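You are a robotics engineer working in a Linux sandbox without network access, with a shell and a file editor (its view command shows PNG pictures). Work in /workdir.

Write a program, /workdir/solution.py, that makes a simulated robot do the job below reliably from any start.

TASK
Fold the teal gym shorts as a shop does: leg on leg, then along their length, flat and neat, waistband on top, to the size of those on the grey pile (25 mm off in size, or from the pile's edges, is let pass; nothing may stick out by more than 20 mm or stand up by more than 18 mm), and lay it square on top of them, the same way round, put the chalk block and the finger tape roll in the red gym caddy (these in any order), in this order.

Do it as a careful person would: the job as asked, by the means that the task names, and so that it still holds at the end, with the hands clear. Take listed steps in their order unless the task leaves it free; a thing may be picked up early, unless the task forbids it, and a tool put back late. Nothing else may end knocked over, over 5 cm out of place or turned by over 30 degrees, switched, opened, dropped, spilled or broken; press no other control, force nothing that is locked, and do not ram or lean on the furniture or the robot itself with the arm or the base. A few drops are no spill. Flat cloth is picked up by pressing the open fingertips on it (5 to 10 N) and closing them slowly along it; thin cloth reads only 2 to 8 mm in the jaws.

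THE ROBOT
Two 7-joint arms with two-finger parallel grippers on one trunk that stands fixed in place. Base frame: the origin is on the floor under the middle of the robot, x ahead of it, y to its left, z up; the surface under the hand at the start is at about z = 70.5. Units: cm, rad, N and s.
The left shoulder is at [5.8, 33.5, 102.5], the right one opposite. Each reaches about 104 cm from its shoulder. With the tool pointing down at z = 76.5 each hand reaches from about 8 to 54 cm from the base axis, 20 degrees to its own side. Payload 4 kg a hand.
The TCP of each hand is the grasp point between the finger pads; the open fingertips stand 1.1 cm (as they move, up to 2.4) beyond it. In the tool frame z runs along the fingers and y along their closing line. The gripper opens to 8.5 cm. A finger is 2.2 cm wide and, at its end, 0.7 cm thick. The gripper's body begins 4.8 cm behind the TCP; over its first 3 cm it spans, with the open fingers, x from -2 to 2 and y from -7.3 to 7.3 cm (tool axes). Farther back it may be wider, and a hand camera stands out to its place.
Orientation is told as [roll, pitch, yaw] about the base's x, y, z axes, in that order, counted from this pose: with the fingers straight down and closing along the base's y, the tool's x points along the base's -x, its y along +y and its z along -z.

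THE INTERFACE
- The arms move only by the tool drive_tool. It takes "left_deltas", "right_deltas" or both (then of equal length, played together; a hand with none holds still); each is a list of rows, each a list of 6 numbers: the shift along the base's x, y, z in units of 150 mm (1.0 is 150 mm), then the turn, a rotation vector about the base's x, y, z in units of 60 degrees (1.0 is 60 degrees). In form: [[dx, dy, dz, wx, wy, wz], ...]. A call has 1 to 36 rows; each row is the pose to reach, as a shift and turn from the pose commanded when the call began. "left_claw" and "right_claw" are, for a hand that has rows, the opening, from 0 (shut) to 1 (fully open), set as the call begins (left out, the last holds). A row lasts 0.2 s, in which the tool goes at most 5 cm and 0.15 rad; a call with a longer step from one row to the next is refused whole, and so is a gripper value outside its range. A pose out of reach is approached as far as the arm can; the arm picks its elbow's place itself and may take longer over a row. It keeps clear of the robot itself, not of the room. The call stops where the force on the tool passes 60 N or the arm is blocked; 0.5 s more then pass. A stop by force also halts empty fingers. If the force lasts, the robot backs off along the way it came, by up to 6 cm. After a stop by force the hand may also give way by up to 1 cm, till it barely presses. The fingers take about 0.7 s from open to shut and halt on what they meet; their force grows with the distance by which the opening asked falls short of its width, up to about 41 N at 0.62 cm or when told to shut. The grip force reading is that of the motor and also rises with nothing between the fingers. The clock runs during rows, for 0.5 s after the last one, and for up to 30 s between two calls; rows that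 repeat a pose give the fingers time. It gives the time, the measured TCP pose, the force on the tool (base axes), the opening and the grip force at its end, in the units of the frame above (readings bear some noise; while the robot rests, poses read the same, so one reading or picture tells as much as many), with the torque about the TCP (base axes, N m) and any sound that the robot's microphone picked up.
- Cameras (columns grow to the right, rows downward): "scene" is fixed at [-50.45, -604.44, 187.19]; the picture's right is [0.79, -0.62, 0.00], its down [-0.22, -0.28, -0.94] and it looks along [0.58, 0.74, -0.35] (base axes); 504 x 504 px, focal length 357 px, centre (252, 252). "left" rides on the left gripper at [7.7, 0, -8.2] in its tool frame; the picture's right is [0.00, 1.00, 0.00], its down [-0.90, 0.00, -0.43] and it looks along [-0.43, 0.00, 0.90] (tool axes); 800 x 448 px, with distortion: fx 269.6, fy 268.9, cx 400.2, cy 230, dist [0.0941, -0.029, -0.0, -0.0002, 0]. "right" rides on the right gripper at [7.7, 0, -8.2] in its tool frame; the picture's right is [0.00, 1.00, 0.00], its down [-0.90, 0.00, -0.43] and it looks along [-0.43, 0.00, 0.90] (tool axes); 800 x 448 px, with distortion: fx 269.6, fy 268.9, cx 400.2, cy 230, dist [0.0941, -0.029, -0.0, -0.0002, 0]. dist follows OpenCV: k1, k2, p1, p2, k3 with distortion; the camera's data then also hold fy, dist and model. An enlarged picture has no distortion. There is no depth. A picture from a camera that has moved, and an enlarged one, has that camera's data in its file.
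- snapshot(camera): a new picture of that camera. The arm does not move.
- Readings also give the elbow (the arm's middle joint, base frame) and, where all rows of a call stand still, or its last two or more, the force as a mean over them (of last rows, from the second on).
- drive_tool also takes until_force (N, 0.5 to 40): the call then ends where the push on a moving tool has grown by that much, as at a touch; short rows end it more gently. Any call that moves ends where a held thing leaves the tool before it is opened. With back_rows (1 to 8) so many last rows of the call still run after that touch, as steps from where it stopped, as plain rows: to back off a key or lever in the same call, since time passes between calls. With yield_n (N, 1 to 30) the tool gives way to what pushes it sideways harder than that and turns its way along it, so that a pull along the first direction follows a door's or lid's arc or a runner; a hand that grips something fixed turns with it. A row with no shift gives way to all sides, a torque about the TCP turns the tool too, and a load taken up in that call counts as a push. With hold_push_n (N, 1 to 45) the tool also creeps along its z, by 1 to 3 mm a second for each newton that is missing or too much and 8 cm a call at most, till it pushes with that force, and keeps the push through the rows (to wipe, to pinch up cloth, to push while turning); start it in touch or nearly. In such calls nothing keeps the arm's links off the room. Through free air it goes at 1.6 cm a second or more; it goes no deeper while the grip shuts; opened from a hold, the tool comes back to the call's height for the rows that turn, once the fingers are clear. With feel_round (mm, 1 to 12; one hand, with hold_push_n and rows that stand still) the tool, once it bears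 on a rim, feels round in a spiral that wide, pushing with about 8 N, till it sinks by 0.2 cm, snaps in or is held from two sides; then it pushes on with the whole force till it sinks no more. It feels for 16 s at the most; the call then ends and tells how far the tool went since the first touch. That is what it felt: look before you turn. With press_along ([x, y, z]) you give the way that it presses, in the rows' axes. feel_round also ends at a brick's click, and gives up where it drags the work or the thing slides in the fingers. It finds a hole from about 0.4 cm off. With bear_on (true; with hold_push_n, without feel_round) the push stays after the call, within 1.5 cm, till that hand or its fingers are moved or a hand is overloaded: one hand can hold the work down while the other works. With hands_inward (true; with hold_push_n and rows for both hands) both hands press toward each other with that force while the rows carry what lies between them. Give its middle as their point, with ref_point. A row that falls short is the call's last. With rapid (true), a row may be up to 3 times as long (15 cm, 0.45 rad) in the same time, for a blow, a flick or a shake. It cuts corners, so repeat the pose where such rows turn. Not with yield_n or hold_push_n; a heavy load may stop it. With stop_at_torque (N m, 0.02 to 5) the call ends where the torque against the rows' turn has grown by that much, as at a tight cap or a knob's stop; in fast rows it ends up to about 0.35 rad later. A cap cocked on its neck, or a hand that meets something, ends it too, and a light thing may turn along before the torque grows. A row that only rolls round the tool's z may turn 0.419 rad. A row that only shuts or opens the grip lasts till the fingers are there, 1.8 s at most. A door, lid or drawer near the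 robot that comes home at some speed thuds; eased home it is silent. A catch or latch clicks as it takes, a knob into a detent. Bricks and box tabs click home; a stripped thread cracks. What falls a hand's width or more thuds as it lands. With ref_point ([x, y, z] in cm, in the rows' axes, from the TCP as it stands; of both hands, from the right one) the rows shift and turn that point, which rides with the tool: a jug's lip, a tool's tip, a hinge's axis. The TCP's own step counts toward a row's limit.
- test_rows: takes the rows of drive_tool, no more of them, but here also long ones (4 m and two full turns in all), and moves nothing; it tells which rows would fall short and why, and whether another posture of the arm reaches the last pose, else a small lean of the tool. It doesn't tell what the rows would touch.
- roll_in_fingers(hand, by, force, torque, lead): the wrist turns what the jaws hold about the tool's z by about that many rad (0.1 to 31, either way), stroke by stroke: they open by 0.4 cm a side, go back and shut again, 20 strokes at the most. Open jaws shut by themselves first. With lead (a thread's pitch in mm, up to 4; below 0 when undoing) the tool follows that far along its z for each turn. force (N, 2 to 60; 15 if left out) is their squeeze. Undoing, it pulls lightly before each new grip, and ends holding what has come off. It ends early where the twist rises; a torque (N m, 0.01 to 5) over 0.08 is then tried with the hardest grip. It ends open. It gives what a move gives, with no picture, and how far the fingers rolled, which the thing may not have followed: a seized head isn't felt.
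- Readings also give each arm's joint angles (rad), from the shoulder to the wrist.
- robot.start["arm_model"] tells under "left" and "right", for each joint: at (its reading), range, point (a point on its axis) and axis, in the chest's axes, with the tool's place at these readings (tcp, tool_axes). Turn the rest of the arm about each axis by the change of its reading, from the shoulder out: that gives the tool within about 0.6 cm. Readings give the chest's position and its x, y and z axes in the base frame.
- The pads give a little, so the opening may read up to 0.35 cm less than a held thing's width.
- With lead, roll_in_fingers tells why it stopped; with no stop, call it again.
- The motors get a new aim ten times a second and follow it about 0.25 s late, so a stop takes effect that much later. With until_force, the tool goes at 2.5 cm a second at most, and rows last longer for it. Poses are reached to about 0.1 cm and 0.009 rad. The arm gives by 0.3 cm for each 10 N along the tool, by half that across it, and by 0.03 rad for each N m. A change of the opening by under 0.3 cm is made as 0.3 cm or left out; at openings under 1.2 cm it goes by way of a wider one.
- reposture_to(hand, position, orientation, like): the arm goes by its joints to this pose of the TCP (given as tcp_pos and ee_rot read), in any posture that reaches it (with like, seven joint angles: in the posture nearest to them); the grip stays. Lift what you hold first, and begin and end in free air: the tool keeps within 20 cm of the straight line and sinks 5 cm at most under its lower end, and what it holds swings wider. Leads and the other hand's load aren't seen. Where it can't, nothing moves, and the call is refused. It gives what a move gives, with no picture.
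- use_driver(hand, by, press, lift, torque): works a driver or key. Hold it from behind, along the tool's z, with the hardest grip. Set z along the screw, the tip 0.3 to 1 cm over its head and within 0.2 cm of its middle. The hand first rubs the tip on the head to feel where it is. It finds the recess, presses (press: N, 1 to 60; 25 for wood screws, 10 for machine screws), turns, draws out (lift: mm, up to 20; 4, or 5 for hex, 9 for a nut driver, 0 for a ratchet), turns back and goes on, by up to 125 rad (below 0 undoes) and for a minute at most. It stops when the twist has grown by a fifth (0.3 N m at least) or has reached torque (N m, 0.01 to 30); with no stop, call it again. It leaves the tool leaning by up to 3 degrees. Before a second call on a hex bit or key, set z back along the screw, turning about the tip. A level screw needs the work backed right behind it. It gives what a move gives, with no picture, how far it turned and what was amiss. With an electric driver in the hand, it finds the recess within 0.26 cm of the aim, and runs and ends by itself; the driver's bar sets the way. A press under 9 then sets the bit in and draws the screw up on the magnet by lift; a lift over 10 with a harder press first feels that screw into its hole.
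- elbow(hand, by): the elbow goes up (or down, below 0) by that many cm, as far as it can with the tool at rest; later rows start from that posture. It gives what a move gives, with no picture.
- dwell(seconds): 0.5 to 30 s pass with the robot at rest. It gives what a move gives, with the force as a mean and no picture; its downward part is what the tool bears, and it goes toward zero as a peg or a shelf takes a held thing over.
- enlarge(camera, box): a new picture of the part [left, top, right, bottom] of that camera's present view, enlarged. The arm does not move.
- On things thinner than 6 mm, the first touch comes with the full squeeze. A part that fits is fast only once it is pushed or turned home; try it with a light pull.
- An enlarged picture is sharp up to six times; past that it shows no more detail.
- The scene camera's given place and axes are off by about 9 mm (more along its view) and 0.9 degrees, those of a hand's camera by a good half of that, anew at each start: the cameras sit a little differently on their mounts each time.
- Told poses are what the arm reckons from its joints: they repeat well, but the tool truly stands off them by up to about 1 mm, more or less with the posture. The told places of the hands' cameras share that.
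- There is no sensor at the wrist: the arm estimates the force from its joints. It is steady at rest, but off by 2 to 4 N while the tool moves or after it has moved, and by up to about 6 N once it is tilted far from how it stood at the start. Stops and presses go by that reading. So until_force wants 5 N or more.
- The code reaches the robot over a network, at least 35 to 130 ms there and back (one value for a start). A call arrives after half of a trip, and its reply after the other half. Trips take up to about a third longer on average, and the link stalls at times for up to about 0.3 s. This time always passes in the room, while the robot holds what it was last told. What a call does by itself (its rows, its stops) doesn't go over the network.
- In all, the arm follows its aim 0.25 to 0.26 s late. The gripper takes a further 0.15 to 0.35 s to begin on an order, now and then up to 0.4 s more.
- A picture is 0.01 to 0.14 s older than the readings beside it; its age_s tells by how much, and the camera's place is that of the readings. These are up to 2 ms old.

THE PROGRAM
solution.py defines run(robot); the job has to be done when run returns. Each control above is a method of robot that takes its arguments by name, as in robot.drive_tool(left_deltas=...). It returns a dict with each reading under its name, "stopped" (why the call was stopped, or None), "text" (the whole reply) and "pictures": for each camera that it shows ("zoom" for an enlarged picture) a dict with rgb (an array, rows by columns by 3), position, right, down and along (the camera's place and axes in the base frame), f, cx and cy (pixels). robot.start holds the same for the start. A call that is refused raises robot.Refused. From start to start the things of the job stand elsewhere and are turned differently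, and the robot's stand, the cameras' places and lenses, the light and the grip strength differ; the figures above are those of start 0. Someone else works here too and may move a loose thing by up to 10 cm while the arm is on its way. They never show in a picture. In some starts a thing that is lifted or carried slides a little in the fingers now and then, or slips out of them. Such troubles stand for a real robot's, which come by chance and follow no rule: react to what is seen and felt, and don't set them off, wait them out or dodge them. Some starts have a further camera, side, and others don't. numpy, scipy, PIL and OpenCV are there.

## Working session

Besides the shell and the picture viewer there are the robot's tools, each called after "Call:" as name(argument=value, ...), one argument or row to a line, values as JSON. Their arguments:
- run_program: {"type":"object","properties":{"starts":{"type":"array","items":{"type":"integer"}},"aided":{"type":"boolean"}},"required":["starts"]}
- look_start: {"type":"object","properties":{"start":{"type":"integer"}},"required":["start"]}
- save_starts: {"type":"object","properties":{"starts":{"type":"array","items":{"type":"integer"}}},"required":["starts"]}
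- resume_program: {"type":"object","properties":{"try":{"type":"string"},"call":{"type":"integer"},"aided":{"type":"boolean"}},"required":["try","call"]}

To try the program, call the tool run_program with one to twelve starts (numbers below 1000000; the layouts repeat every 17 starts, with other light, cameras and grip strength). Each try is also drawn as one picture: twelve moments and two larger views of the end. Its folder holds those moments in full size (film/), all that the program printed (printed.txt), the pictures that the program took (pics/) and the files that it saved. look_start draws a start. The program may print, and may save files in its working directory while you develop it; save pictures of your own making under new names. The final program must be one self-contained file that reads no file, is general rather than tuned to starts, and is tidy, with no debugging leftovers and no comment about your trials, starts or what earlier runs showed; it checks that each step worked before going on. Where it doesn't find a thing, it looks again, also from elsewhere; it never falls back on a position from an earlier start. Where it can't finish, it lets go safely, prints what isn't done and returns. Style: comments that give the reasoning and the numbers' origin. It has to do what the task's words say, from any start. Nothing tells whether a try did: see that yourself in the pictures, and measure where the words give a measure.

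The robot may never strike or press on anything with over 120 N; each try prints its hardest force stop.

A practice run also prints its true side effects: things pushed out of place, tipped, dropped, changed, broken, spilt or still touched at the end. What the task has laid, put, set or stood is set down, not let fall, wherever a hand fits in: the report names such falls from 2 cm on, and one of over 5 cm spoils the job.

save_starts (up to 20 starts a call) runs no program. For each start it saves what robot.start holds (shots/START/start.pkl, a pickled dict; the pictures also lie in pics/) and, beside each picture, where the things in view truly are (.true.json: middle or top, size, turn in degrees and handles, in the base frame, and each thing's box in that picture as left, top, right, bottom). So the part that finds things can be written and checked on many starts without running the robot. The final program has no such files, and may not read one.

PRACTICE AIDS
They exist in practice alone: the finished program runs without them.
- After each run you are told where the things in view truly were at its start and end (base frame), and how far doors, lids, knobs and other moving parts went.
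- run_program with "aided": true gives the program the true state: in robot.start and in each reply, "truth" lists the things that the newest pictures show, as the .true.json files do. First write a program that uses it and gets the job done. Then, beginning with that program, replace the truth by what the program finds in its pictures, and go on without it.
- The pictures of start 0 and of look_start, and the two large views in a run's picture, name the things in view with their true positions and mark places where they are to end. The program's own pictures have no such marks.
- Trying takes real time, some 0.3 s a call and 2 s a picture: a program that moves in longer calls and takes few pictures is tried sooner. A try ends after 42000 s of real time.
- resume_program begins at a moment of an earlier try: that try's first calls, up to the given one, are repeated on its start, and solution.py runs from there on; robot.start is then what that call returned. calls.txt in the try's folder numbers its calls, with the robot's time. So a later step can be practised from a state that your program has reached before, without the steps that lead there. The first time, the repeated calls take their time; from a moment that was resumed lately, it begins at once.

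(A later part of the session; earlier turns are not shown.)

```bash
cd /workdir && cat src/p2_see.py
```

```text
# ------------------------------------------------------------------------------------------ seeing

def channels(rgb, blur=0.8):
    return np.moveaxis(cv2.GaussianBlur(rgb.astype(np.float32), (0, 0), blur), -1, 0)


def hue_and_saturation(rgb):
    """Hue in degrees from -180 to 180, with red at 0, and saturation from 0 to 1."""
    hsv = cv2.cvtColor(cv2.GaussianBlur(rgb.astype(np.float32), (0, 0), 0.8), cv2.COLOR_RGB2HSV)
    return (hsv[..., 0] + 180) % 360 - 180, hsv[..., 1]


def is_wood(rgb):
    hue, saturation = hue_and_saturation(rgb)
    return (hue > 10) & (hue < 50) & (saturation > 0.25)


def is_teal(rgb):
    """Green and blue both well over red, which holds from the lit faces down into the folds."""
    red, green, blue = channels(rgb)
    return (green > 1.15 * red + 6) & (blue > 1.1 * red + 4) & (green > 0.78 * blue)


def grain_matches(one, other, half=18, search=22):
    """Pixels in two plans' views that show the same spots of the table's grain."""
    greys = []
    for plan in (one, other):
        grey = np.log(plan.rgb.astype(np.float32).sum(-1) + 30)
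        greys.append(cv2.GaussianBlur(grey, (0, 0), 1.0) - cv2.GaussianBlur(grey, (0, 0), 6.0))
    wide = half + search
    bare = ndimage.uniform_filter((is_wood(one.rgb) & is_wood(other.rgb)).astype(np.float32), 2 * wide) > 0.97
    found = []
    for row, col in itertools.product(*(range(wide, size - wide, half) for size in bare.shape)):
        if not bare[row, col]:
            continue
        score = cv2.matchTemplate(greys[1][row - wide:row + wide + 1, col - wide:col + wide + 1],
                                  greys[0][row - half:row + half + 1, col - half:col + half + 1],
                                  cv2.TM_CCOEFF_NORMED)
        _, best, _, (u, v) = cv2.minMaxLoc(score)
        if best < 0.65 or not (0 < u < 2 * search and 0 < v < 2 * search):
            continue
        before, after = score[[v, v - 1], [u - 1, u]], score[[v, v + 1], [u + 1, u]]
        peak = np.array([u, v]) - search + (after - before) / (2 * (2 * best - before - after) + 1e-6)
        found.append([[col, row], [col, row] + peak])
    found = np.reshape(found, (-1, 2, 2))
    return [plan.view.pixels(np.c_[plan.place(found[:, k]), np.full(len(found), TABLE)])
            for k, plan in enumerate((one, other))]


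def camera_mount(views):
    """The shift and turn of a hand camera that make its views agree on where the table's grain lies."""
    plans = [Plan(view, TABLE) for view in views]
    pairs = [(one.view.picture, other.view.picture, *grain_matches(one, other))
             for one, other in itertools.combinations(plans, 2)]
    likely = np.array([0.4] * 3 + [0.008] * 3)      # the mounts are told to about 5 mm and half a degree

    def misfit(guess):
        mount = guess * likely
        gaps = [View(one, mount).on_level(here, TABLE) - View(other, mount).on_level(there, TABLE)
                for one, other, here, there in pairs]
        return np.r_[np.concatenate(gaps).ravel() / 0.15, guess]     # a match is good to about 1.5 mm

    return least_squares(misfit, np.zeros(6), loss="soft_l1").x * likely


def steadiest(boxes):
    """Of one thing's boxes, found at rising thresholds, the one that changes least with the threshold."""
    if len(boxes) < 3:
        return None
    change = [length(after.size - before.size) for before, after in zip(boxes, boxes[2:])]
    return boxes[1 + int(np.argmin(change))]


def find_pile(view):
    """The grey pile: a patch of a folded garment's size that is bluer than the tray, in light or shade."""
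    plan = Plan(view, PILE_TOP - 0.5)
    red, green, blue = channels(plan.rgb, 1.2)
    blueness = (blue + 5) / (red + 5) * (green < 1.25 * red) * (red < 245)     # a blown-out tray has no hue
    boxes = []
    for limit in np.arange(0.8, 1.35, 0.01):
        for area, outline in plan.outlines(ndimage.binary_opening(blueness > limit, iterations=3)):
            box = Box(outline)
            if np.abs(box.size - PILE_SIZE).max() < 2 and area > 0.75 * box.size.prod():
                boxes.append(box)
                break
    return steadiest(boxes)


def find_caddy(view, area):
    """The rim of the caddy: a red rectangle, of which a hand may hide a part."""
    plan = Plan(view, CADDY_RIM, area)
    hue, saturation = hue_and_saturation(plan.rgb)
    boxes = []
    for limit in range(-2, 16):
        mask = ndimage.binary_opening((hue > -25) & (hue < limit) & (saturation > 0.3), iterations=2)
        for area, outline in plan.outlines(mask):
            box = Box(outline)
            size = CADDY_SIZE if box.size[0] < box.size[1] else CADDY_SIZE[::-1]
            if area > 0.5 * box.size.prod() and (box.size > size - 1).all() and (box.size < size + 3.5).all():
                boxes.append(box.top_face(size, view))
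                break
    return steadiest(boxes)


def find_chalk(view, area, narrowest):
    """The top of the chalk: a white square with a crisp edge, which glare on the table lacks."""
    plan = Plan(view, TABLE + CHALK_HEIGHT, area, scale=10)
    whiteness = channels(plan.rgb).min(0)
    boxes = []
    for limit in range(110, 252, 5):
        for patch, outline in plan.outlines(ndimage.binary_opening(whiteness > limit, iterations=3)):
            box = Box(outline)
            if box.size.min() > narrowest and 4.2 < box.size.max() < 7.2 and patch > 0.85 * box.size.prod():
                boxes.append(box.top_face(THING_WIDTH, view))
                break
    return steadiest(boxes)


def is_blue(rgb):
    red, green, blue = channels(rgb)
    return (blue > 1.35 * red + 8) & (blue > 1.2 * green)


def find_tape(view, area, narrowest):
    """The top of the tape roll: a blue disc."""
    plan = Plan(view, TABLE + TAPE_HEIGHT, area, scale=10)
    for patch, outline in plan.outlines(ndimage.binary_closing(is_blue(plan.rgb), iterations=2)):
        box = Box(outline)
        if box.size.min() > narrowest and 4.2 < box.size.max() < 7.5 and patch > 0.6 * box.size.prod():
            return box.top_face(THING_WIDTH, view)
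    return None


class Cloth:
    """The teal shorts' silhouette, as if it lay at height z."""

    def __init__(self, view, z, area=WORK_AREA, scale=5, is_cloth=is_teal):
        self.plan = Plan(view, z, area, scale)
        labels, count = ndimage.label(is_cloth(self.plan.rgb))
        if not count:
            raise Failed("the teal shorts are not in sight")
        self.mask = ndimage.binary_fill_holes(labels == 1 + np.argmax(np.bincount(labels.ravel())[1:]))
        self.area, self.outline = self.plan.outlines(self.mask)[0]
        self.points = self.plan.xy[self.mask]
        self.centre = self.points.mean(0)
        self.cut_off = (ndimage.binary_dilation(self.mask, iterations=2) & ~self.plan.seen).any()

    def covers(self, xy):
        return self.plan.covers(self.mask, xy)

    def corners(self, radius=2.0):
        """(tip, inward direction) of the outline's corners, the sharpest first."""
        size = int(radius * self.plan.scale)
        disc = np.argwhere(length(np.moveaxis(np.mgrid[-size:size + 1, -size:size + 1], 0, -1)) <= size) - size
        disc = disc / self.plan.scale
        covered = self.covers(self.outline[:, None] + disc)
        openness = covered.mean(1)       # 0.25 at a right angle, 0.5 along an edge
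        sharpest = openness <= ndimage.minimum_filter1d(openness, 2 * size + 1, mode="wrap")
        found = []
        for k in sorted(np.flatnonzero(sharpest & (openness < 0.42)), key=lambda k: openness[k]):
            if all(length(self.outline[k] - tip) > radius for tip, _ in found):
                found.append((self.outline[k], unit(bearing(disc[covered[k]].mean(0)))))
        return found

    def span(self, origin, along, reach=40):
        """How far the silhouette runs along a line through the origin: (from, to), or None if it misses."""
        steps = np.arange(-reach, reach, 0.1)
        steps = steps[self.covers(origin + steps[:, None] * along)]
        return (steps[0], steps[-1]) if len(steps) else None


def hanging_corner(view, tips, facing, grey):
    """Where the free corner hangs of a waist that the fingertips hold by the other one, or None.

    The stiff waistband stands out from the hanging cloth like a fin, on the side that the jaws' camera
    faces, so from above its end is the farthest point of the silhouette there. It hangs a waist's width
    from the fingers, which gives its height.
    """
    def is_pale_teal(rgb):
        """Seen edge-on, the cloth is nearly white: only an eighth greener than this camera shows grey."""
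        red, green, blue = channels(rgb)
        return (green > max(1.06 * grey[1] / grey[0], 1) * red + 3) & (np.abs(blue - green) < 0.2 * green)

    level = tips[2] - np.sqrt(WAIST ** 2 - 13 ** 2)
    points = Cloth(view, level, around(tips, 24), 8, is_pale_teal).points - tips[:2]
    points = points[points @ unit(facing) > 0.2 * length(points)]
    if not len(points) or not 7 < length(points).max() < 21:
        return None
    farthest = points[np.argmax(length(points))]
    loop = points[(length(points) > length(farthest) - 3) & (length(points - farthest) < 5.5)]
    box = Box(loop, bearing(loop.mean(0)))
    end = box.at(box.size[0] / 2 - 0.5, 0)
    return np.array([*(tips[:2] + end), tips[2] - np.sqrt(WAIST ** 2 - end @ end)])


class Spread:
    """Measures of the shorts where they lie open, with the waist away from the robot."""

    def __init__(self, cloth):
        self.cloth = cloth
        # The sides flare by about 15 degrees, so the waist's corners stand out most along these diagonals.
        self.corners = {hand: cloth.outline[np.argmax(cloth.outline @ [1, 0.75 * SIDE[hand]])] for hand in HANDS}
        across = self.corners["left"] - self.corners["right"]
        self.width = length(across)
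        self.turn = bearing(across) - PI / 2
        self.ahead, self.left = unit(self.turn), unit(self.turn + PI / 2)
        middle = self.corners["right"] + across / 2
        self.waist = middle + self.ahead * (cloth.span(middle, self.ahead) or (0, 0))[1]
        self.length = -((cloth.outline - self.waist) @ self.ahead).min()

    def shows_waist(self):
        return abs(self.width - WAIST) < 3.5 and abs(self.turn) < 0.3

    def is_open(self):
        """Flat, the shorts cover 2100 cm2; a pleat takes a little of that, a leg folded over a quarter."""
        return (self.shows_waist() and self.cloth.area > 1650 and abs(self.length - LENGTH) < 4
                and self.inseams() is not None)

    def inseams(self):
        """(place, gap) where one pinch takes the inner edges of both legs, well below the crotch."""
        for below in np.arange(LEG_PINCH, 24, -0.5):
            origin = self.waist - self.ahead * below
            middle = origin + self.left * np.mean(self.cloth.span(origin, self.left) or 0)
            line = middle + np.arange(-9, 9, 0.1)[:, None] * self.left
            bare = line[~self.cloth.covers(line)]
            if len(bare) <= 35:
                return (bare.mean(0) if len(bare) else middle), len(bare) * 0.1
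        return None


class Halved:
    """Measures of the shorts where they lie leg on leg, with the fold on the left."""

    def __init__(self, cloth):
        self.cloth = cloth
        rows = cloth.outline[:, 0].max() - np.arange(4, 30)
        edge = [(cloth.span(np.array([x, cloth.centre[1]]), unit(PI / 2)) or (0, 0))[1] for x in rows]
        slope, y0 = np.polyfit(rows, cloth.centre[1] + np.array(edge), 1)
        self.box = Box(cloth.outline, np.arctan(slope))
        self.turn, self.ahead, self.left = self.box.turn, self.box.ahead, self.box.left
        on_fold = np.array([rows[0], y0 + slope * rows[0]])
        self.origin = on_fold + self.ahead * np.percentile((cloth.outline - on_fold) @ self.ahead, 98)

    def is_halved(self):
        return (900 < self.cloth.area < 1350 and abs(self.box.size[0] - LENGTH) < 5 and 24 < self.box.size[1] < 33
                and abs(self.turn) < 0.3)

    def is_neat(self):
        """Half the shorts cover 1100 cm2, and a corner that is tucked under takes 60 or more of it."""
        return self.cloth.area > 1030 and self.box.size[1] < 31

    def at(self, below, inward):
        """The point so far below the waist's edge and so far in from the fold."""
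        return self.origin - self.ahead * below - self.left * inward


def find_bumps(views, area):
    """(height, xy) of the places where the folded shorts stand highest over their flat top, highest first.

    Redrawn at the right height, all views show a spot's weave in the same place; so the height of each
    spot is the one at which they agree best.
    """
    def weave(view, z):
        grey = np.log(Plan(view, z, area, scale=8).rgb.astype(np.float32).sum(-1) + 30)
        detail = cv2.GaussianBlur(grey, (0, 0), 2) - cv2.GaussianBlur(grey, (0, 0), 6)
        return detail / np.sqrt(cv2.GaussianBlur(detail ** 2, (0, 0), 6) + 1e-7)

    levels = PILE_TOP + np.arange(0, 6, 0.2)
    agreement = []
    for z in levels:
        pairs = itertools.combinations([weave(view, z) for view in views], 2)
        agreement.append(cv2.GaussianBlur(sum(one * other for one, other in pairs), (0, 0), 10))
    height = ndimage.median_filter(levels[np.argmax(agreement, axis=0)], 9)
    # At the outline the views see past the edge differently, so its last 1.5 cm are left out.
    cloth = Cloth(views[0], PILE_TOP + 1.5, area, scale=8)
    inside = ndimage.binary_erosion(cloth.mask, iterations=12)
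    height, places = height[inside] - np.median(height[inside]), cloth.plan.xy[inside]
    bumps = []
    while len(bumps) < 4 and len(height):
        peak = places[np.argmax(height)]
        near = length(places - peak) < 4
        top = np.percentile(height[near], 90)
        bumps.append((top, places[near & (height >= top)].mean(0)))
        height, places = height[~near], places[~near]
    return sorted(bumps, key=lambda bump: -bump[0])
```

```bash
cd /workdir && sed -n 1,300p src/p3_job.py
```

```text
# ----------------------------------------------------------------------------------------- the job

Thing = namedtuple("Thing", "name find is_round slot")
CHALK = Thing("chalk block", find_chalk, False, -1)
TAPE = Thing("tape roll", find_tape, True, 1)


class Job:
    def __init__(self, robot):
        self.robot = robot
        self.arms = Arms(robot)
        self.pile = self.caddy = None
        self.lane = None            # y of the middle of the free strip of table
        self.grey = None            # the pile's colour in the right camera

    # -- looking

    def over(self, hand, xy, z, yaw):
        """The pose at height z whose camera, 7.7 cm beside the fingers, is straight above xy."""
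        return tcp_pose(hand, [*(np.asarray(xy) + 7.7 * unit(yaw)), z], yaw)

    def search(self, hand, find, xy, z, yaw, name):
        """Looks from above xy, then from places around it, which also shifts the glare on the table."""
        for dx, dy, dz in ((0, 0, 0), (-5, -8, 4), (-5, 8, 4), (3, -3, 0), (-10, 0, 6)):
            pose = self.over(hand, np.add(xy, (dx, dy)), min(z + dz, 120), yaw)
            if length(pose - self.arms.pose[hand]) > 0.5:
                self.arms.go({hand: pose}, rest=1)
            found = find(self.arms.look(hand))
            if found is not None:
                return found
        raise Failed("the %s could not be found" % name)

    def survey(self):
        """Finds how the hand cameras sit on their mounts, then the pile, the caddy and the free strip."""
        arms = self.arms
        views = {hand: [View(self.robot.start["pictures"][hand], arms.mount[hand])] for hand in HANDS}
        # Three heights and three turns tell a camera's tilt from its shift.
        for left, right in ((([48, 38, 105], 1.5 * PI), ([46, -14, 105], -PI)),
                            (([52, 30, 112], PI), ([50, -22, 112], -PI / 2)),
                            (([48, 28, 118], PI / 2), ([44, -12, 119], 0))):
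            arms.go({"left": tcp_pose("left", *left), "right": tcp_pose("right", *right)},
                    rest=1, jaws={hand: OPEN for hand in HANDS})
            for hand in HANDS:
                arms.unwind(hand)
                views[hand].append(arms.look(hand))
        for hand in HANDS:
            arms.mount[hand] = camera_mount(views[hand])
        # From its last pose the left camera takes in the whole of its side of the table.
        above = np.array([48, 20.3])
        self.pile = self.search("left", find_pile, above, 118, PI / 2, "grey pile")
        self.caddy = self.search("left", lambda view: find_caddy(view, around(self.pile.centre, 45)),
                                 above, 118, PI / 2, "red caddy")
        sample = Plan(views["right"][-1], PILE_TOP, around(self.pile.at(-4, -7), 4))
        self.grey = np.median(sample.rgb, axis=(0, 1))
        # The open shorts are 56 cm wide beside the tray and 48 cm beside the caddy.
        self.lane = min(self.pile.centre[1] - TRAY_SIZE[1] / 2 - 29.5, self.caddy.centre[1] - CADDY_SIZE[1] / 2 - 26)

    def beside_pile(self):
        """From above this point the left camera, facing right, sees the whole pile with the arm at ease."""
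        return np.array([max(self.pile.centre[0], 42), self.pile.centre[1] + 8])

    def view_lane(self):
        """The shorts as they lie in the free strip, seen by the right hand with the left one aside."""
        arms = self.arms
        # This lean sets the camera upright, so that it takes in the whole strip.
        eye = tcp_pose("right", [52, self.lane - 6, 119], -PI / 2, (0, 0.3))
        aside = self.over("left", self.beside_pile(), 110, np.clip(arms.pose["left"][3], PI, 1.5 * PI))
        arms.rise(TABLE + 14)
        arms.go({"left": aside, "right": eye}, rest=1)
        arms.set_jaws({hand: OPEN for hand in HANDS})
        for hand in HANDS:
            arms.unwind(hand)
        return Cloth(arms.look("right"), TABLE + 1.5)

    def view_pile(self):
        """The outline of the folded shorts, as (ahead, left) from the middle of the pile."""
        arms = self.arms
        arms.rise(PILE_TOP + 12)
        arms.go({"left": self.over("left", self.beside_pile(), 110, 1.5 * PI),
                 "right": tcp_pose("right", [45, self.lane, 105], -PI / 2)}, rest=1)
        arms.set_jaws({hand: OPEN for hand in HANDS})
        return self.pile.offset(Cloth(arms.look("left"), PILE_TOP + 1, around(self.pile.centre, 35), scale=8).outline)

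    def view_bumps(self):
        """The bumps of the folded shorts, from three views 10 cm apart."""
        arms, area, views = self.arms, around(self.pile.centre, 18), []
        arms.rise(PILE_TOP + 12)
        for offset in ((3, 10), (10, 2), (0, 0)):
            eye = self.over("left", self.beside_pile() + offset, 110, 1.5 * PI)
            arms.go({"left": eye}, rest=1, jaws={"left": OPEN})
            views.insert(0, arms.look_closer("left", arms.look("left"), area, PILE_TOP + 2))
        return find_bumps(views, area)

    # -- handling cloth

    def pinch(self, spots, z=TABLE):
        """Presses the open fingertips on the cloth and shuts them; spots: hand -> (xy, yaw, opening, lean)."""
        arms = self.arms
        down = {hand: tip_pose(hand, [*xy, z + 1.0], yaw, lean, opening)
                for hand, (xy, yaw, opening, lean) in spots.items()}
        jaws = {hand: spot[2] for hand, spot in spots.items()}
        arms.go({hand: shifted(pose, dz=7) for hand, pose in down.items()}, jaws=jaws)
        arms.move(down, step=0.5, until_force=10)
        press = dict(hold_push_n=8, press_along=[0, 0, -1])     # flat cloth wants 5 to 10 N
        arms.set_jaws(jaws, rows=5, **press)
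        arms.set_jaws({hand: 0 for hand in spots}, rows=2, **press)
        self.check_hold(spots)

    def check_hold(self, hands):
        for hand in hands:
            if not self.arms.holds_cloth(hand):
                raise Failed("the %s hand does not hold the shorts" % hand)

    def draw_taut(self, most):
        """Moves the hands apart until the cloth pulls back. Returns their span, and whether it did pull."""
        arms = self.arms
        apart = arms.tips("left") - arms.tips("right")
        apart *= most / 2 / length(apart)
        pulled = arms.move({hand: shifted(arms.pose[hand], *(SIDE[hand] * apart)) for hand in HANDS},
                           step=0.5, until_force=6)
        self.check_hold(HANDS)
        return length(arms.tips("left") - arms.tips("right")), bool(pulled)

    def waist_at(self, x, z, span):
        """Both hands so far apart across the free strip, their fingers leaning toward each other."""
        poses = {}
        for hand in HANDS:
            point = np.array([x, self.lane + SIDE[hand] * span / 2, z])
            lean = least_lean(hand, point + [0, 0, 2.4]) * [1, 0.5 if hand == "left" else 1] + [0, -0.2 * SIDE[hand]]
            poses[hand] = tip_pose(hand, point, SIDE[hand] * PI / 2, lean)
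        return poses

    def draw_out(self, span):
        """Draws what hangs from the hands out along the free strip, lower end first, and lets go."""
        # The hems must land on the table, whose edge is just before the tray.
        far = np.clip(self.pile.centre[0] + 28.5, 74, 77.5)
        # Going forward as fast as they sink, the hands lay the cloth down without dragging it.
        self.arms.go(*(self.waist_at(far - back, z, span)
                       for back, z in ((48, 118), (24, 95), (3, 75), (0, TABLE + 1.5))), step=3.5)
        self.arms.set_jaws({hand: 4 for hand in HANDS})

    def set_down(self):
        """Frees the hands of the shorts. Returns whether they hung from a hand and were drawn out by it."""
        arms = self.arms
        holding = [hand for hand in HANDS if arms.holds_cloth(hand) and arms.tips(hand)[2] > TABLE + 10]
        if not holding:
            arms.set_jaws({hand: 4 for hand in HANDS})
            arms.rise(PILE_TOP + 12)
            return False
        other = "left" if "right" in holding else "right"
        arms.set_jaws({other: 4})
        arms.move({other: shifted(arms.pose[other], dy=10 * SIDE[other])})
        arms.go(self.waist_at(36, 120, 29))
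        self.draw_out(29)
        return True

    # -- spreading the shorts

    def find_corner(self, far):
        """A free corner at the cloth's far or near end: (tip, inward bearing, side of the waist's edge)."""
        arms = self.arms

        def find_shorts(view):
            return Cloth(view, TABLE + 3) if is_teal(view.rgb).sum() > 1500 else None

        cloth = self.search("right", find_shorts, (36.3, -12), 119, 0, "teal shorts")
        # Far out the hand has to lean, and only a camera that faces sideways still sees what is under it.
        outward, side, yaw = (unit(-0.65), -1, -PI / 2) if far else (unit(PI), 1, 0)
        tip = cloth.outline[np.argmax(cloth.outline @ outward)]
        for _ in range(4):
            # From close above, corners on the table show true; look until the corner has stayed put.
            arms.go({"right": self.over("right", tip - 2 * unit(yaw), 94, yaw)}, rest=1, jaws={"right": OPEN})
            cloth = Cloth(arms.look("right"), TABLE + 1, scale=8)
            foremost = (cloth.outline @ outward).max()
            free = [(xy, inward) for xy, inward in cloth.corners()
                    if xy @ outward > foremost - 5 and inward @ outward < -0.3]
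            seen, tip = tip, free[0][0] if free else cloth.outline[np.argmax(cloth.outline @ outward)]
            if free and length(tip - seen) < 1:
                return tip, bearing(free[0][1]), side
        raise Failed("no corner of the shorts lies free")

    def hang_pose(self, y, facing):
        """The right hand so high that the hems barely touch the table, its camera facing that way."""
        return tip_pose("right", [42, y, HANG_Z], facing - PI, HANG_LEAN * unit(facing))

    def lift_by_corner(self, far):
        """The right hand takes a corner of the shorts and lets them hang from it."""
        arms = self.arms
        tip, inward, side = self.find_corner(far)
        # Jaws that close nearly along the corner's middle line take the side seam itself, and a small
        # opening keeps the inner finger off the folds behind the tip.
        spot = tip + 0.95 * unit(inward) + 0.15 * unit(inward + side * PI / 2)
        yaw = min(nearest_turn(inward - side * 1.3, -2.3, 2 * PI), 0.15)
        arms.go({"right": tcp_pose("right", [*spot, 90], yaw)})
        self.pinch({"right": (spot, yaw, 4.2, None)})
        top = self.hang_pose(np.clip(spot[1] + 4, -16, -3), 1.2)
        ready = tcp_pose("left", [46, top[1] + 38, top[2] - 26], PI / 2, (0, -1.0))
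        arms.go(arms.raised(14, ["right"]),
                {"right": tcp_pose("right", [(spot[0] + 44) / 2, top[1], 110], (yaw + top[3]) / 2, (0, 0))},
                {"right": shifted(top, dz=-8), "left": ready}, jaws={"left": OPEN})
        arms.go({"right": top}, step=1.5, rest=2)       # slowly, as the last of the cloth leaves the table
        self.check_hold(["right"])

    def await_corner(self):
        """The hanging corner's place, once its swing has died down."""
        arms = self.arms
        places = []
        for _ in range(8):
            facing = arms.pose["right"][3] + PI
            places.append(hanging_corner(arms.look("right"), arms.tips("right"), facing, self.grey))
            last = [place for place in places[-3:] if place is not None]
            if len(last) == 3 and np.ptp(last, axis=0).max() < 1.6:
                break
            self.robot.dwell(seconds=0.5)
        if len(last) < 2:
            raise Failed("the waist's second corner does not hang free")
        return np.mean(last, axis=0)

    def take_second_corner(self):
        """The right hand turns the free corner toward the left one, which takes it in the air."""
        arms = self.arms
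        for _ in range(6):
            corner, held = self.await_corner(), arms.tips("right")
            azimuth = nearest_turn(bearing(corner - held), PI / 2, 2 * PI)
            if not 1.0 < azimuth < 1.9:         # the ways by which the left arm can come in
                facing = np.clip(arms.pose["right"][3] + PI + 1.5 - azimuth, -0.3, 2.3)
                arms.go({"right": self.hang_pose(held[1], facing)}, rest=2)
                continue
            azimuth = np.clip(azimuth, 1.05, 1.7)
            outward = np.array([*unit(azimuth), 0])
            # The waistband is 4 cm deep: the fingers go 2.6 cm over it, just above the loop's lowest point.
            grasp = tip_pose("left", corner - 2.6 * outward + [0, 0, 0.8], azimuth, -1.1 * outward[:2])
            clear = shifted(grasp, *(10 * outward + [0, 0, 3]))
            arms.go({"left": clear}, {"left": grasp}, step=3)
            arms.set_jaws({"left": 0})
            self.check_hold(["right"])
            if arms.holds_cloth("left"):
                return
            arms.set_jaws({"left": OPEN})
            arms.go({"left": shifted(clear, *(10 * outward))}, step=3)
        raise Failed("the waist's second corner could not be taken")

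    def take_waist(self, spread):
        """Both hands take the waist where it lies, each just inside its corner."""
        arms = self.arms
        spots = {hand: spread.corners[hand] - 2.2 * spread.ahead - 1.7 * SIDE[hand] * spread.left for hand in HANDS}
        above = self.waist_at(spread.waist[0] - 5, 90, WAIST)
        arms.go(above)
        self.pinch({hand: (spots[hand], above[hand][3] + spread.turn, 5, None) for hand in HANDS})
        arms.go(arms.raised(10), step=3)

    def lay_open(self):
        """Stretches the waist between the hands and lays the shorts open on the table."""
        self.arms.go(self.waist_at(36, 120, WAIST - 5.5))
        span, pulled = self.draw_taut(9)
        if not pulled or span < WAIST - 4.5:
            raise Failed("the hands do not hold the two corners of the waist")
        self.draw_out(span - 0.8)       # just slack, or the waistband would spring in when it is let go

    # -- folding the shorts

    def leg_on_leg(self, waist, inseams, gap):
        """Lifts the shorts by two points of their middle line, so the legs fall together, and lays them over."""
        arms = self.arms
        turn = bearing(waist - inseams)
        arms.go({"left": tcp_pose("left", [inseams[0], inseams[1] + 8, 92], PI),
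                 "right": tcp_pose("right", [waist[0] - 6, waist[1] - 6, 92], -0.1, (0.2, 0))})
        arms.unwind("left", swing=0.3)      # an elbow that is swung inward would meet the right arm
        self.pinch({"left": (inseams, PI + turn, min(gap + 5.5, OPEN), None),
                    "right": (waist, min(turn, 0.15), 5.5, least_lean("right", [*waist, 73], unit(turn)))})
        far, fold = waist[0], self.lane + 21

        def middle_at(y, z, span):
            # The right arm passes over the left hand, whose wrist therefore leans out of its way.
            aside = (0, -0.58 if z > 90 else -np.clip((15 - y) / 60, 0, 0.5))
            return {"left": tip_pose("left", [far - span, y, z], PI, aside),
                    "right": tip_pose("right", [far, y, z], 0)}

        # Each half hangs 29 cm deep: the hands rise that high and then go left as fast as they sink.
        span = length(waist - inseams)
        lifted = {"left": tip_pose("left", [*inseams, TABLE + 11], PI, (0, -0.4)), **arms.raised(11, ["right"])}
        arms.go(lifted, middle_at(fold - 20, 101, span), middle_at(fold - 30, 100, span), step=3.5)
        span = self.draw_taut(6)[0] - 0.5
        arms.go(middle_at(fold - 30, 96, span), middle_at(fold - 3, 73.5, span),
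                middle_at(fold, TABLE + 1.3, span), step=3)
        arms.set_jaws({hand: 3.5 for hand in HANDS})

    def fold_onto_pile(self, halved):
        """Lifts the shorts across their length, so that they fall in two, and lays them on the pile."""
        arms = self.arms
        self.pile = pile = self.search("left", find_pile, self.beside_pile(), 110, 1.5 * PI, "grey pile")
        outer = -halved.cloth.span(halved.at(FOLD_LINE, 0), halved.left)[0]
        inward = {"left": 2.5, "right": outer - 3}
        grips = {hand: halved.at(FOLD_LINE, inward[hand]) for hand in HANDS}
        yaws = {"left": 1.5 * PI, "right": -PI / 2}
        arms.go({hand: tcp_pose(hand, [*grips[hand] + [0, 5 * SIDE[hand]], 92], yaws[hand]) for hand in HANDS})
        # The widest pinch gathers all four layers.
        self.pinch({hand: (grips[hand], yaws[hand] + halved.turn, OPEN, (0, -0.22 * SIDE[hand])) for hand in HANDS})
```

```bash
cd /workdir && sed -n 300,580p src/p3_job.py
```

```text
        self.pinch({hand: (grips[hand], yaws[hand] + halved.turn, OPEN, (0, -0.22 * SIDE[hand])) for hand in HANDS})
        hanging = FOLD_LINE - NOSE

        def fold_at(ahead, height):
            """The hands so far ahead of their last place and so high over the pile."""
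            poses = {}
            for hand in HANDS:
                # The loose edges end up a little beyond their taut places: 0.3 ahead and 1.3 to the left.
                xy = pile.at(pile.size[0] / 2 - 0.3 - hanging + ahead, pile.size[1] / 2 - 1.3 - inward[hand])
                if height < 10:
                    lean = -0.42 * SIDE[hand] * pile.left       # near the trunk the wrists need room
                else:
                    lean = 0.25 * pile.ahead if hand == "left" else None
                poses[hand] = tip_pose(hand, [*xy, PILE_TOP + height], yaws[hand] + pile.turn, lean)
            return poses

        arms.go(arms.raised(15), arms.raised(31), fold_at(hanging, hanging + 4), step=3.5, rest=2)
        self.check_hold(HANDS)
        # Coming toward the robot as they sink, the hands leave the legs below and the waist on top.
        arms.go(fold_at(hanging, hanging - 1), fold_at(2.5, 3), fold_at(0, 1.6), step=2.5)
        arms.set_jaws({hand: 3.5 for hand in HANDS})

    def fold_shorts(self):
        """Does whichever step the shorts' present look calls for, so that one that went wrong is done over."""
        spread = halved = None
        far, misses, laid_over = False, 0, 0
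        for _ in range(10):
            try:
                if spread and spread.is_open():
                    # The ridge in the jaws flops to the left when let go, so it is taken 1.2 cm to the right.
                    self.leg_on_leg(spread.waist - 3 * spread.ahead - 1.2 * spread.left, *spread.inseams())
                    laid_over = 1
                elif spread and spread.shows_waist():
                    self.take_waist(spread)
                    self.lay_open()
                    laid_over = 0
                elif not (laid_over and halved.is_halved()):
                    self.lift_by_corner(far)
                    self.take_second_corner()
                    self.lay_open()
                    far, misses, laid_over = True, 0, 0
                elif laid_over < 3 and not halved.is_neat():
                    self.leg_on_leg(halved.at(3, 3.2), halved.at(LEG_PINCH, 3.2), 0)
                    laid_over += 1
                else:
                    self.fold_onto_pile(halved)
                    return
            except Failed as why:
                print("Trying again:", why)
                if self.set_down():
                    # The corner that was held now lies at the far end. If it fails twice it is likely a
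                    # hem's, and then the end that hung lowest from it is the waist's.
                    misses += 1
                    far, laid_over = misses % 2 == 1, 0
            cloth = self.view_lane()
            spread, halved = Spread(cloth), Halved(cloth)
        raise Failed("the shorts could not be folded")

    # -- neatening them on the pile

    def tug_legs(self, outline):
        """The left hand holds the waistband down; the right one draws the legs out to the pile's width."""
        arms, pile = self.arms, self.pile
        ahead = outline[np.argmax(outline @ [0.4, -1]), 0] - 2.5
        edge = outline[np.abs(outline[:, 0] - ahead) < 1, 1].min()
        hems = pile.at(ahead, edge + 1.5)
        by = min(1.15 * (pile.size[1] - (outline[:, 1].max() - edge)), 3.5)        # a little springs back
        # A lean about the closing line keeps both fingertips on the cloth.
        lean = pile.left * max(least_lean("right", [*hems, PILE_TOP + 5], pile.left) @ pile.left, 0.2)
        # The legs end 3.5 cm under the waistband and must stay free; two fingertips keep the rest from turning.
        band = pile.at(outline[np.abs(outline[:, 1] - 9) < 4, 0].max() - 1.5, 9)
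        pin = tip_pose("left", [*band, PILE_TOP + 1], PI + pile.turn, None, 6)
        arms.go({"left": shifted(pin, dz=8),
                 "right": tcp_pose("right", [*hems - 6 * pile.left, 90], pile.turn - PI / 2, lean)}, jaws={"left": 6})
        arms.move({"left": pin}, step=2)
        arms.set_jaws({"left": 6}, rows=4, hold_push_n=12, press_along=[0, 0, -1], bear_on=True)
        try:
            self.pinch({"right": (hems, pile.turn - PI / 2, 4, lean)}, PILE_TOP)
            arms.move({"right": shifted(arms.pose["right"], *(-by * pile.left), 0.7)}, step=0.7, rest=1)
        except Failed as why:
            print("The legs were not drawn out:", why)
        arms.set_jaws({"right": 4})

    def pat(self, xy, turn):
        """Presses the folded shorts flat at one place, the fingertips side by side along the turn."""
        arms, opening = self.arms, 3.0
        # Eight layers pressed together are 0.6 cm thick, and the arm gives 0.4 cm under 12 N.
        down = tip_pose("left", [*xy, PILE_TOP + 0.1], self.pile.turn + turn + PI / 2, None, opening)
        arms.go({"left": shifted(down, dz=6.5)}, {"left": shifted(down, dz=4)}, jaws={"left": opening})
        arms.move({"left": down}, step=0.5, until_force=12)
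        arms.rise(down[2] + 6.5, ["left"])

    def neaten(self):
        """Brings the folded shorts to the pile's width and presses them flat. Returns what is still amiss."""
        pile = self.pile
        outline = self.view_pile()
        for allowed in (0.5, 0.9):      # a tug also adds a little length, so the second is for need only
            # The legs hang in waves, so they land narrower than they are.
            if pile.size[1] - np.ptp(outline[:, 1]) < allowed:
                break
            self.tug_legs(outline)
            outline = self.view_pile()
        # Cloth stands up where it is bent: along both folds, most where they cross, and along the side
        # seam, which runs at 0.3 rad from the fold's right end to the waist's corner.
        near, (far, left) = outline[:, 0].min(), outline.max(0)
        across, along, seam = PI / 2, PI, PI + 0.3
        for ahead, inward, turn in ((near + 3.5, 3.7, across), (near + 2.7, 11.5, across), (near + 2.7, 23, across),
                                    (near + 8, 23.3, seam), (near + 16, 20.7, seam), (far - 3.3, 18.2, along),
                                    (near + 17, 27, along), (near + 6, 26, seam), (far - 4, 2.8, along),
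                                    (near + 12, 2.8, along), (near + 4.5, 3.2, along), (near + 2.7, 7, across)):
            self.pat(pile.at(ahead, left - inward), turn)
        bumps = self.view_bumps()
        for turn in (PI / 2, PI, PI / 2):
            # The views round a bump's tip off by about 0.5 cm.
            high = [xy for height, xy in bumps if height > STAND_UP_LIMIT - 0.7]
            if not high:
                break
            for xy in high:
                self.pat(xy, turn)
            bumps = self.view_bumps()
        outline = self.view_pile()
        beyond = np.r_[-outline.min(0), outline.max(0)] - np.tile(pile.size / 2, 2)
        faults = {"are not of the pile's size": np.abs(np.ptp(outline, axis=0) - pile.size).max() > SIZE_LIMIT,
                  "do not lie square on the pile": beyond.min() < -SIZE_LIMIT or beyond.max() > STICK_OUT_LIMIT,
                  "do not lie flat": bumps[0][0] > STAND_UP_LIMIT}
        return ["the folded shorts " + fault for fault, found in faults.items() if found]

    # -- the chalk and the tape

    def see_caddy(self):
        """The caddy as the right camera sees it now, or as last seen while the left hand hides it."""
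        self.caddy = find_caddy(self.arms.look("right"), around(self.caddy.centre, 24)) or self.caddy
        return self.caddy

    def in_caddy(self, box):
        return self.caddy.outside(box.centre) < -1.5

    def closing_line(self, box, is_round, neighbour):
        """(room, bearing, width) of the best way to take hold of a thing."""
        tray = Box([self.pile.at(*TRAY_SIZE / 2), self.pile.at(*-TRAY_SIZE / 2)], self.pile.turn)
        lean = least_lean("left", [*box.centre, TABLE + 3])
        turns = self.caddy.turn + np.arange(-6, 6) * PI / 12 if is_round else box.turn + np.array([0, PI / 2])
        ways = []
        for turn in nearest_turn(turns, self.caddy.turn, PI):
            width = min(np.ptp(box.points @ unit(turn)), THING_WIDTH)
            fingers = np.array([box.centre + side * (width / 2 + out) * unit(turn) + aside * unit(turn + PI / 2)
                                for side in (-1, 1) for out in np.arange(0.6, 2.3, 0.4) for aside in (-1.1, 1.1)])
            room = min(np.abs(self.caddy.outside(fingers)).min() - 0.3, tray.outside(fingers).min(),
                       neighbour.outside(fingers).min() if neighbour else 1, 1)
            # Room for the fingers counts most, then jaws that need not tilt, then little turning.
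            merit = room - 2 * abs(lean @ unit(turn)) - 0.1 * abs(turn - self.caddy.turn)
            ways.append((merit, room, turn, width))
        return max(ways)[1:]

    def pick(self, thing, box, turn, width, find):
        """Takes the thing by its sides and lifts it clear of the caddy's rim."""
        arms = self.arms
        floor = CADDY_FLOOR if self.in_caddy(box) else TABLE
        # The fingertips go 0.7 cm short of the floor, so that the pads take most of the height.
        grasp = tip_pose("left", [*box.centre, floor + 0.7], turn + PI / 2, None, width)
        above = shifted(grasp, dz=CADDY_RIM - floor + 2)
        arms.go({"left": above}, jaws={"left": width + 2.6}, rest=1)
        # Glare may hide the thing from this close; then the fingers have to tell.
        now = find(arms.look("left"), around(box.centre, 14))
        if now is not None and length(now.centre - box.centre) > 1.0:
            raise Failed("the %s has moved" % thing.name)
        arms.go({"left": grasp}, step=0.5, until_force=8)
        arms.set_jaws({"left": 0})
        if abs(arms.opening("left") - width) > 1.0:
            raise Failed("the fingers have missed the %s" % thing.name)
        arms.go({"left": above}, step=2.5)

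    def put(self, slot):
        """Sets what the left hand holds down in one half of the caddy: -1 for the right, 1 for the left."""
        arms = self.arms
        held, width = arms.pose["left"], arms.opening("left")
        for _ in range(6):
            # The caddy may be shifted at any time, so it is looked at again from over the place.
            caddy = self.see_caddy()
            yaw = PI / 2 + caddy.turn
            lean = length(held[4:]) * unit(bearing(held[4:]) + yaw - held[3])      # keeps the thing level
            # The caddy is 16.2 cm long inside: 3.8 leaves 1.8 cm to the wall and 2.6 between the things.
            place = tip_pose("left", [*caddy.at(0, 3.8 * slot), CADDY_FLOOR + 0.7], yaw, lean, width)
            above = shifted(place, dz=CADDY_RIM - CADDY_FLOOR + 2)
            if length(above - arms.pose["left"]) > 1.0:
                arms.go({"left": above}, step=2.5)
                continue
            arms.move({"left": shifted(place, dz=-0.5)}, step=0.5, until_force=6)
            if abs(arms.opening("left") - width) > 1.0:
                raise Failed("the fingers have lost their hold")
            if arms.pose["left"][2] < place[2] + 2.2:       # lower than on the rim or on the other thing
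                arms.set_jaws({"left": width + 1.0})
                arms.rise(above[2] + 3, ["left"])
                return
            arms.go({"left": above}, step=2.5)
        raise Failed("something is in the way in the caddy")

    def release_thing(self):
        """Lowers whatever the left hand still holds until it touches, and takes the hand away."""
        arms = self.arms
        if arms.readings["left_finger_force"] > 8 and arms.opening("left") > 1:
            arms.move(arms.raised(TABLE + 0.5 - arms.tips("left")[2], ["left"]), step=0.5, until_force=6)
            arms.set_jaws({"left": arms.opening("left") + 1.0})
        arms.rise(CADDY_RIM + 9, ["left"])

    def stow(self, thing, other):
        """Puts a thing in the caddy and sees that it is there."""
        arms = self.arms
        carried = False
        narrowest = THING_WIDTH - 0.8

        def find(view, area=None):
            return thing.find(view, area or around(self.caddy.centre + [0, 15], 40), narrowest)

        for _ in range(7):
            # The right camera watches the caddy past the left hand, whose own sees it and the table to its left.
            watch = tcp_pose("right", [*self.caddy.centre - [12, 24], 106], -0.1)
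            arms.go({"right": watch, "left": self.over("left", self.caddy.centre - [4, 0], 104, PI / 2)},
                    jaws={hand: OPEN for hand in HANDS}, rest=1)
            box = self.search("left", find, self.see_caddy().centre - [4, 0], 104, PI / 2, thing.name)
            if carried and self.in_caddy(box):
                return
            neighbour = other.find(arms.look("left"), around(box.centre, 35), THING_WIDTH - 0.8)
            # From straight above, its sides do not show.
            box = self.search("left", find, box.centre, 90, PI / 2, thing.name)
            room, turn, width = self.closing_line(box, thing.is_round and box.size.min() > THING_WIDTH - 0.8, neighbour)
            if room < -0.2 and self.in_caddy(box):
                return                          # it has slipped in, where no finger fits beside it
            taken = neighbour is not None and self.in_caddy(neighbour)
            slot = (-1 if self.caddy.offset(neighbour.centre)[1] > 0 else 1) if taken else thing.slot
            try:
                self.pick(thing, box, turn, width, find)
                self.put(slot)
                carried = True
            except Failed as why:
                print("Trying again:", why)
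                carried, narrowest = False, TAPE_HEIGHT - 0.5       # it may have fallen on its side
                self.release_thing()
        raise Failed("it would not stay in the caddy")

    def let_go(self):
        """Sets down whatever the hands still hold and takes them clear."""
        try:
            if self.arms.opening("left") > 2:
                self.release_thing()
            self.set_down()
            self.arms.rise(PILE_TOP + 20)
        except (Failed, self.robot.Refused) as why:
            print("The hands could not be taken clear:", why)


def run(robot):
    job = Job(robot)
    try:
        job.survey()
        job.fold_shorts()
    except (Failed, robot.Refused) as why:
        job.let_go()
        print("Not done: the shorts are not folded onto the pile (%s)." % why)
        print("Not done: the chalk block and the tape roll, which come after the shorts.")
        return
    undone = []
    try:
        undone += job.neaten()
    except (Failed, robot.Refused) as why:
        job.let_go()
        undone.append("the folded shorts are not neatened (%s)" % why)
    for thing, other in ((CHALK, TAPE), (TAPE, CHALK)):
        try:
            job.stow(thing, other)
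        except (Failed, robot.Refused) as why:
            job.let_go()
            undone.append("the %s is not in the caddy (%s)" % (thing.name, why))
    print("\n".join("Not done: %s." % what for what in undone) or "The job is done.")
```

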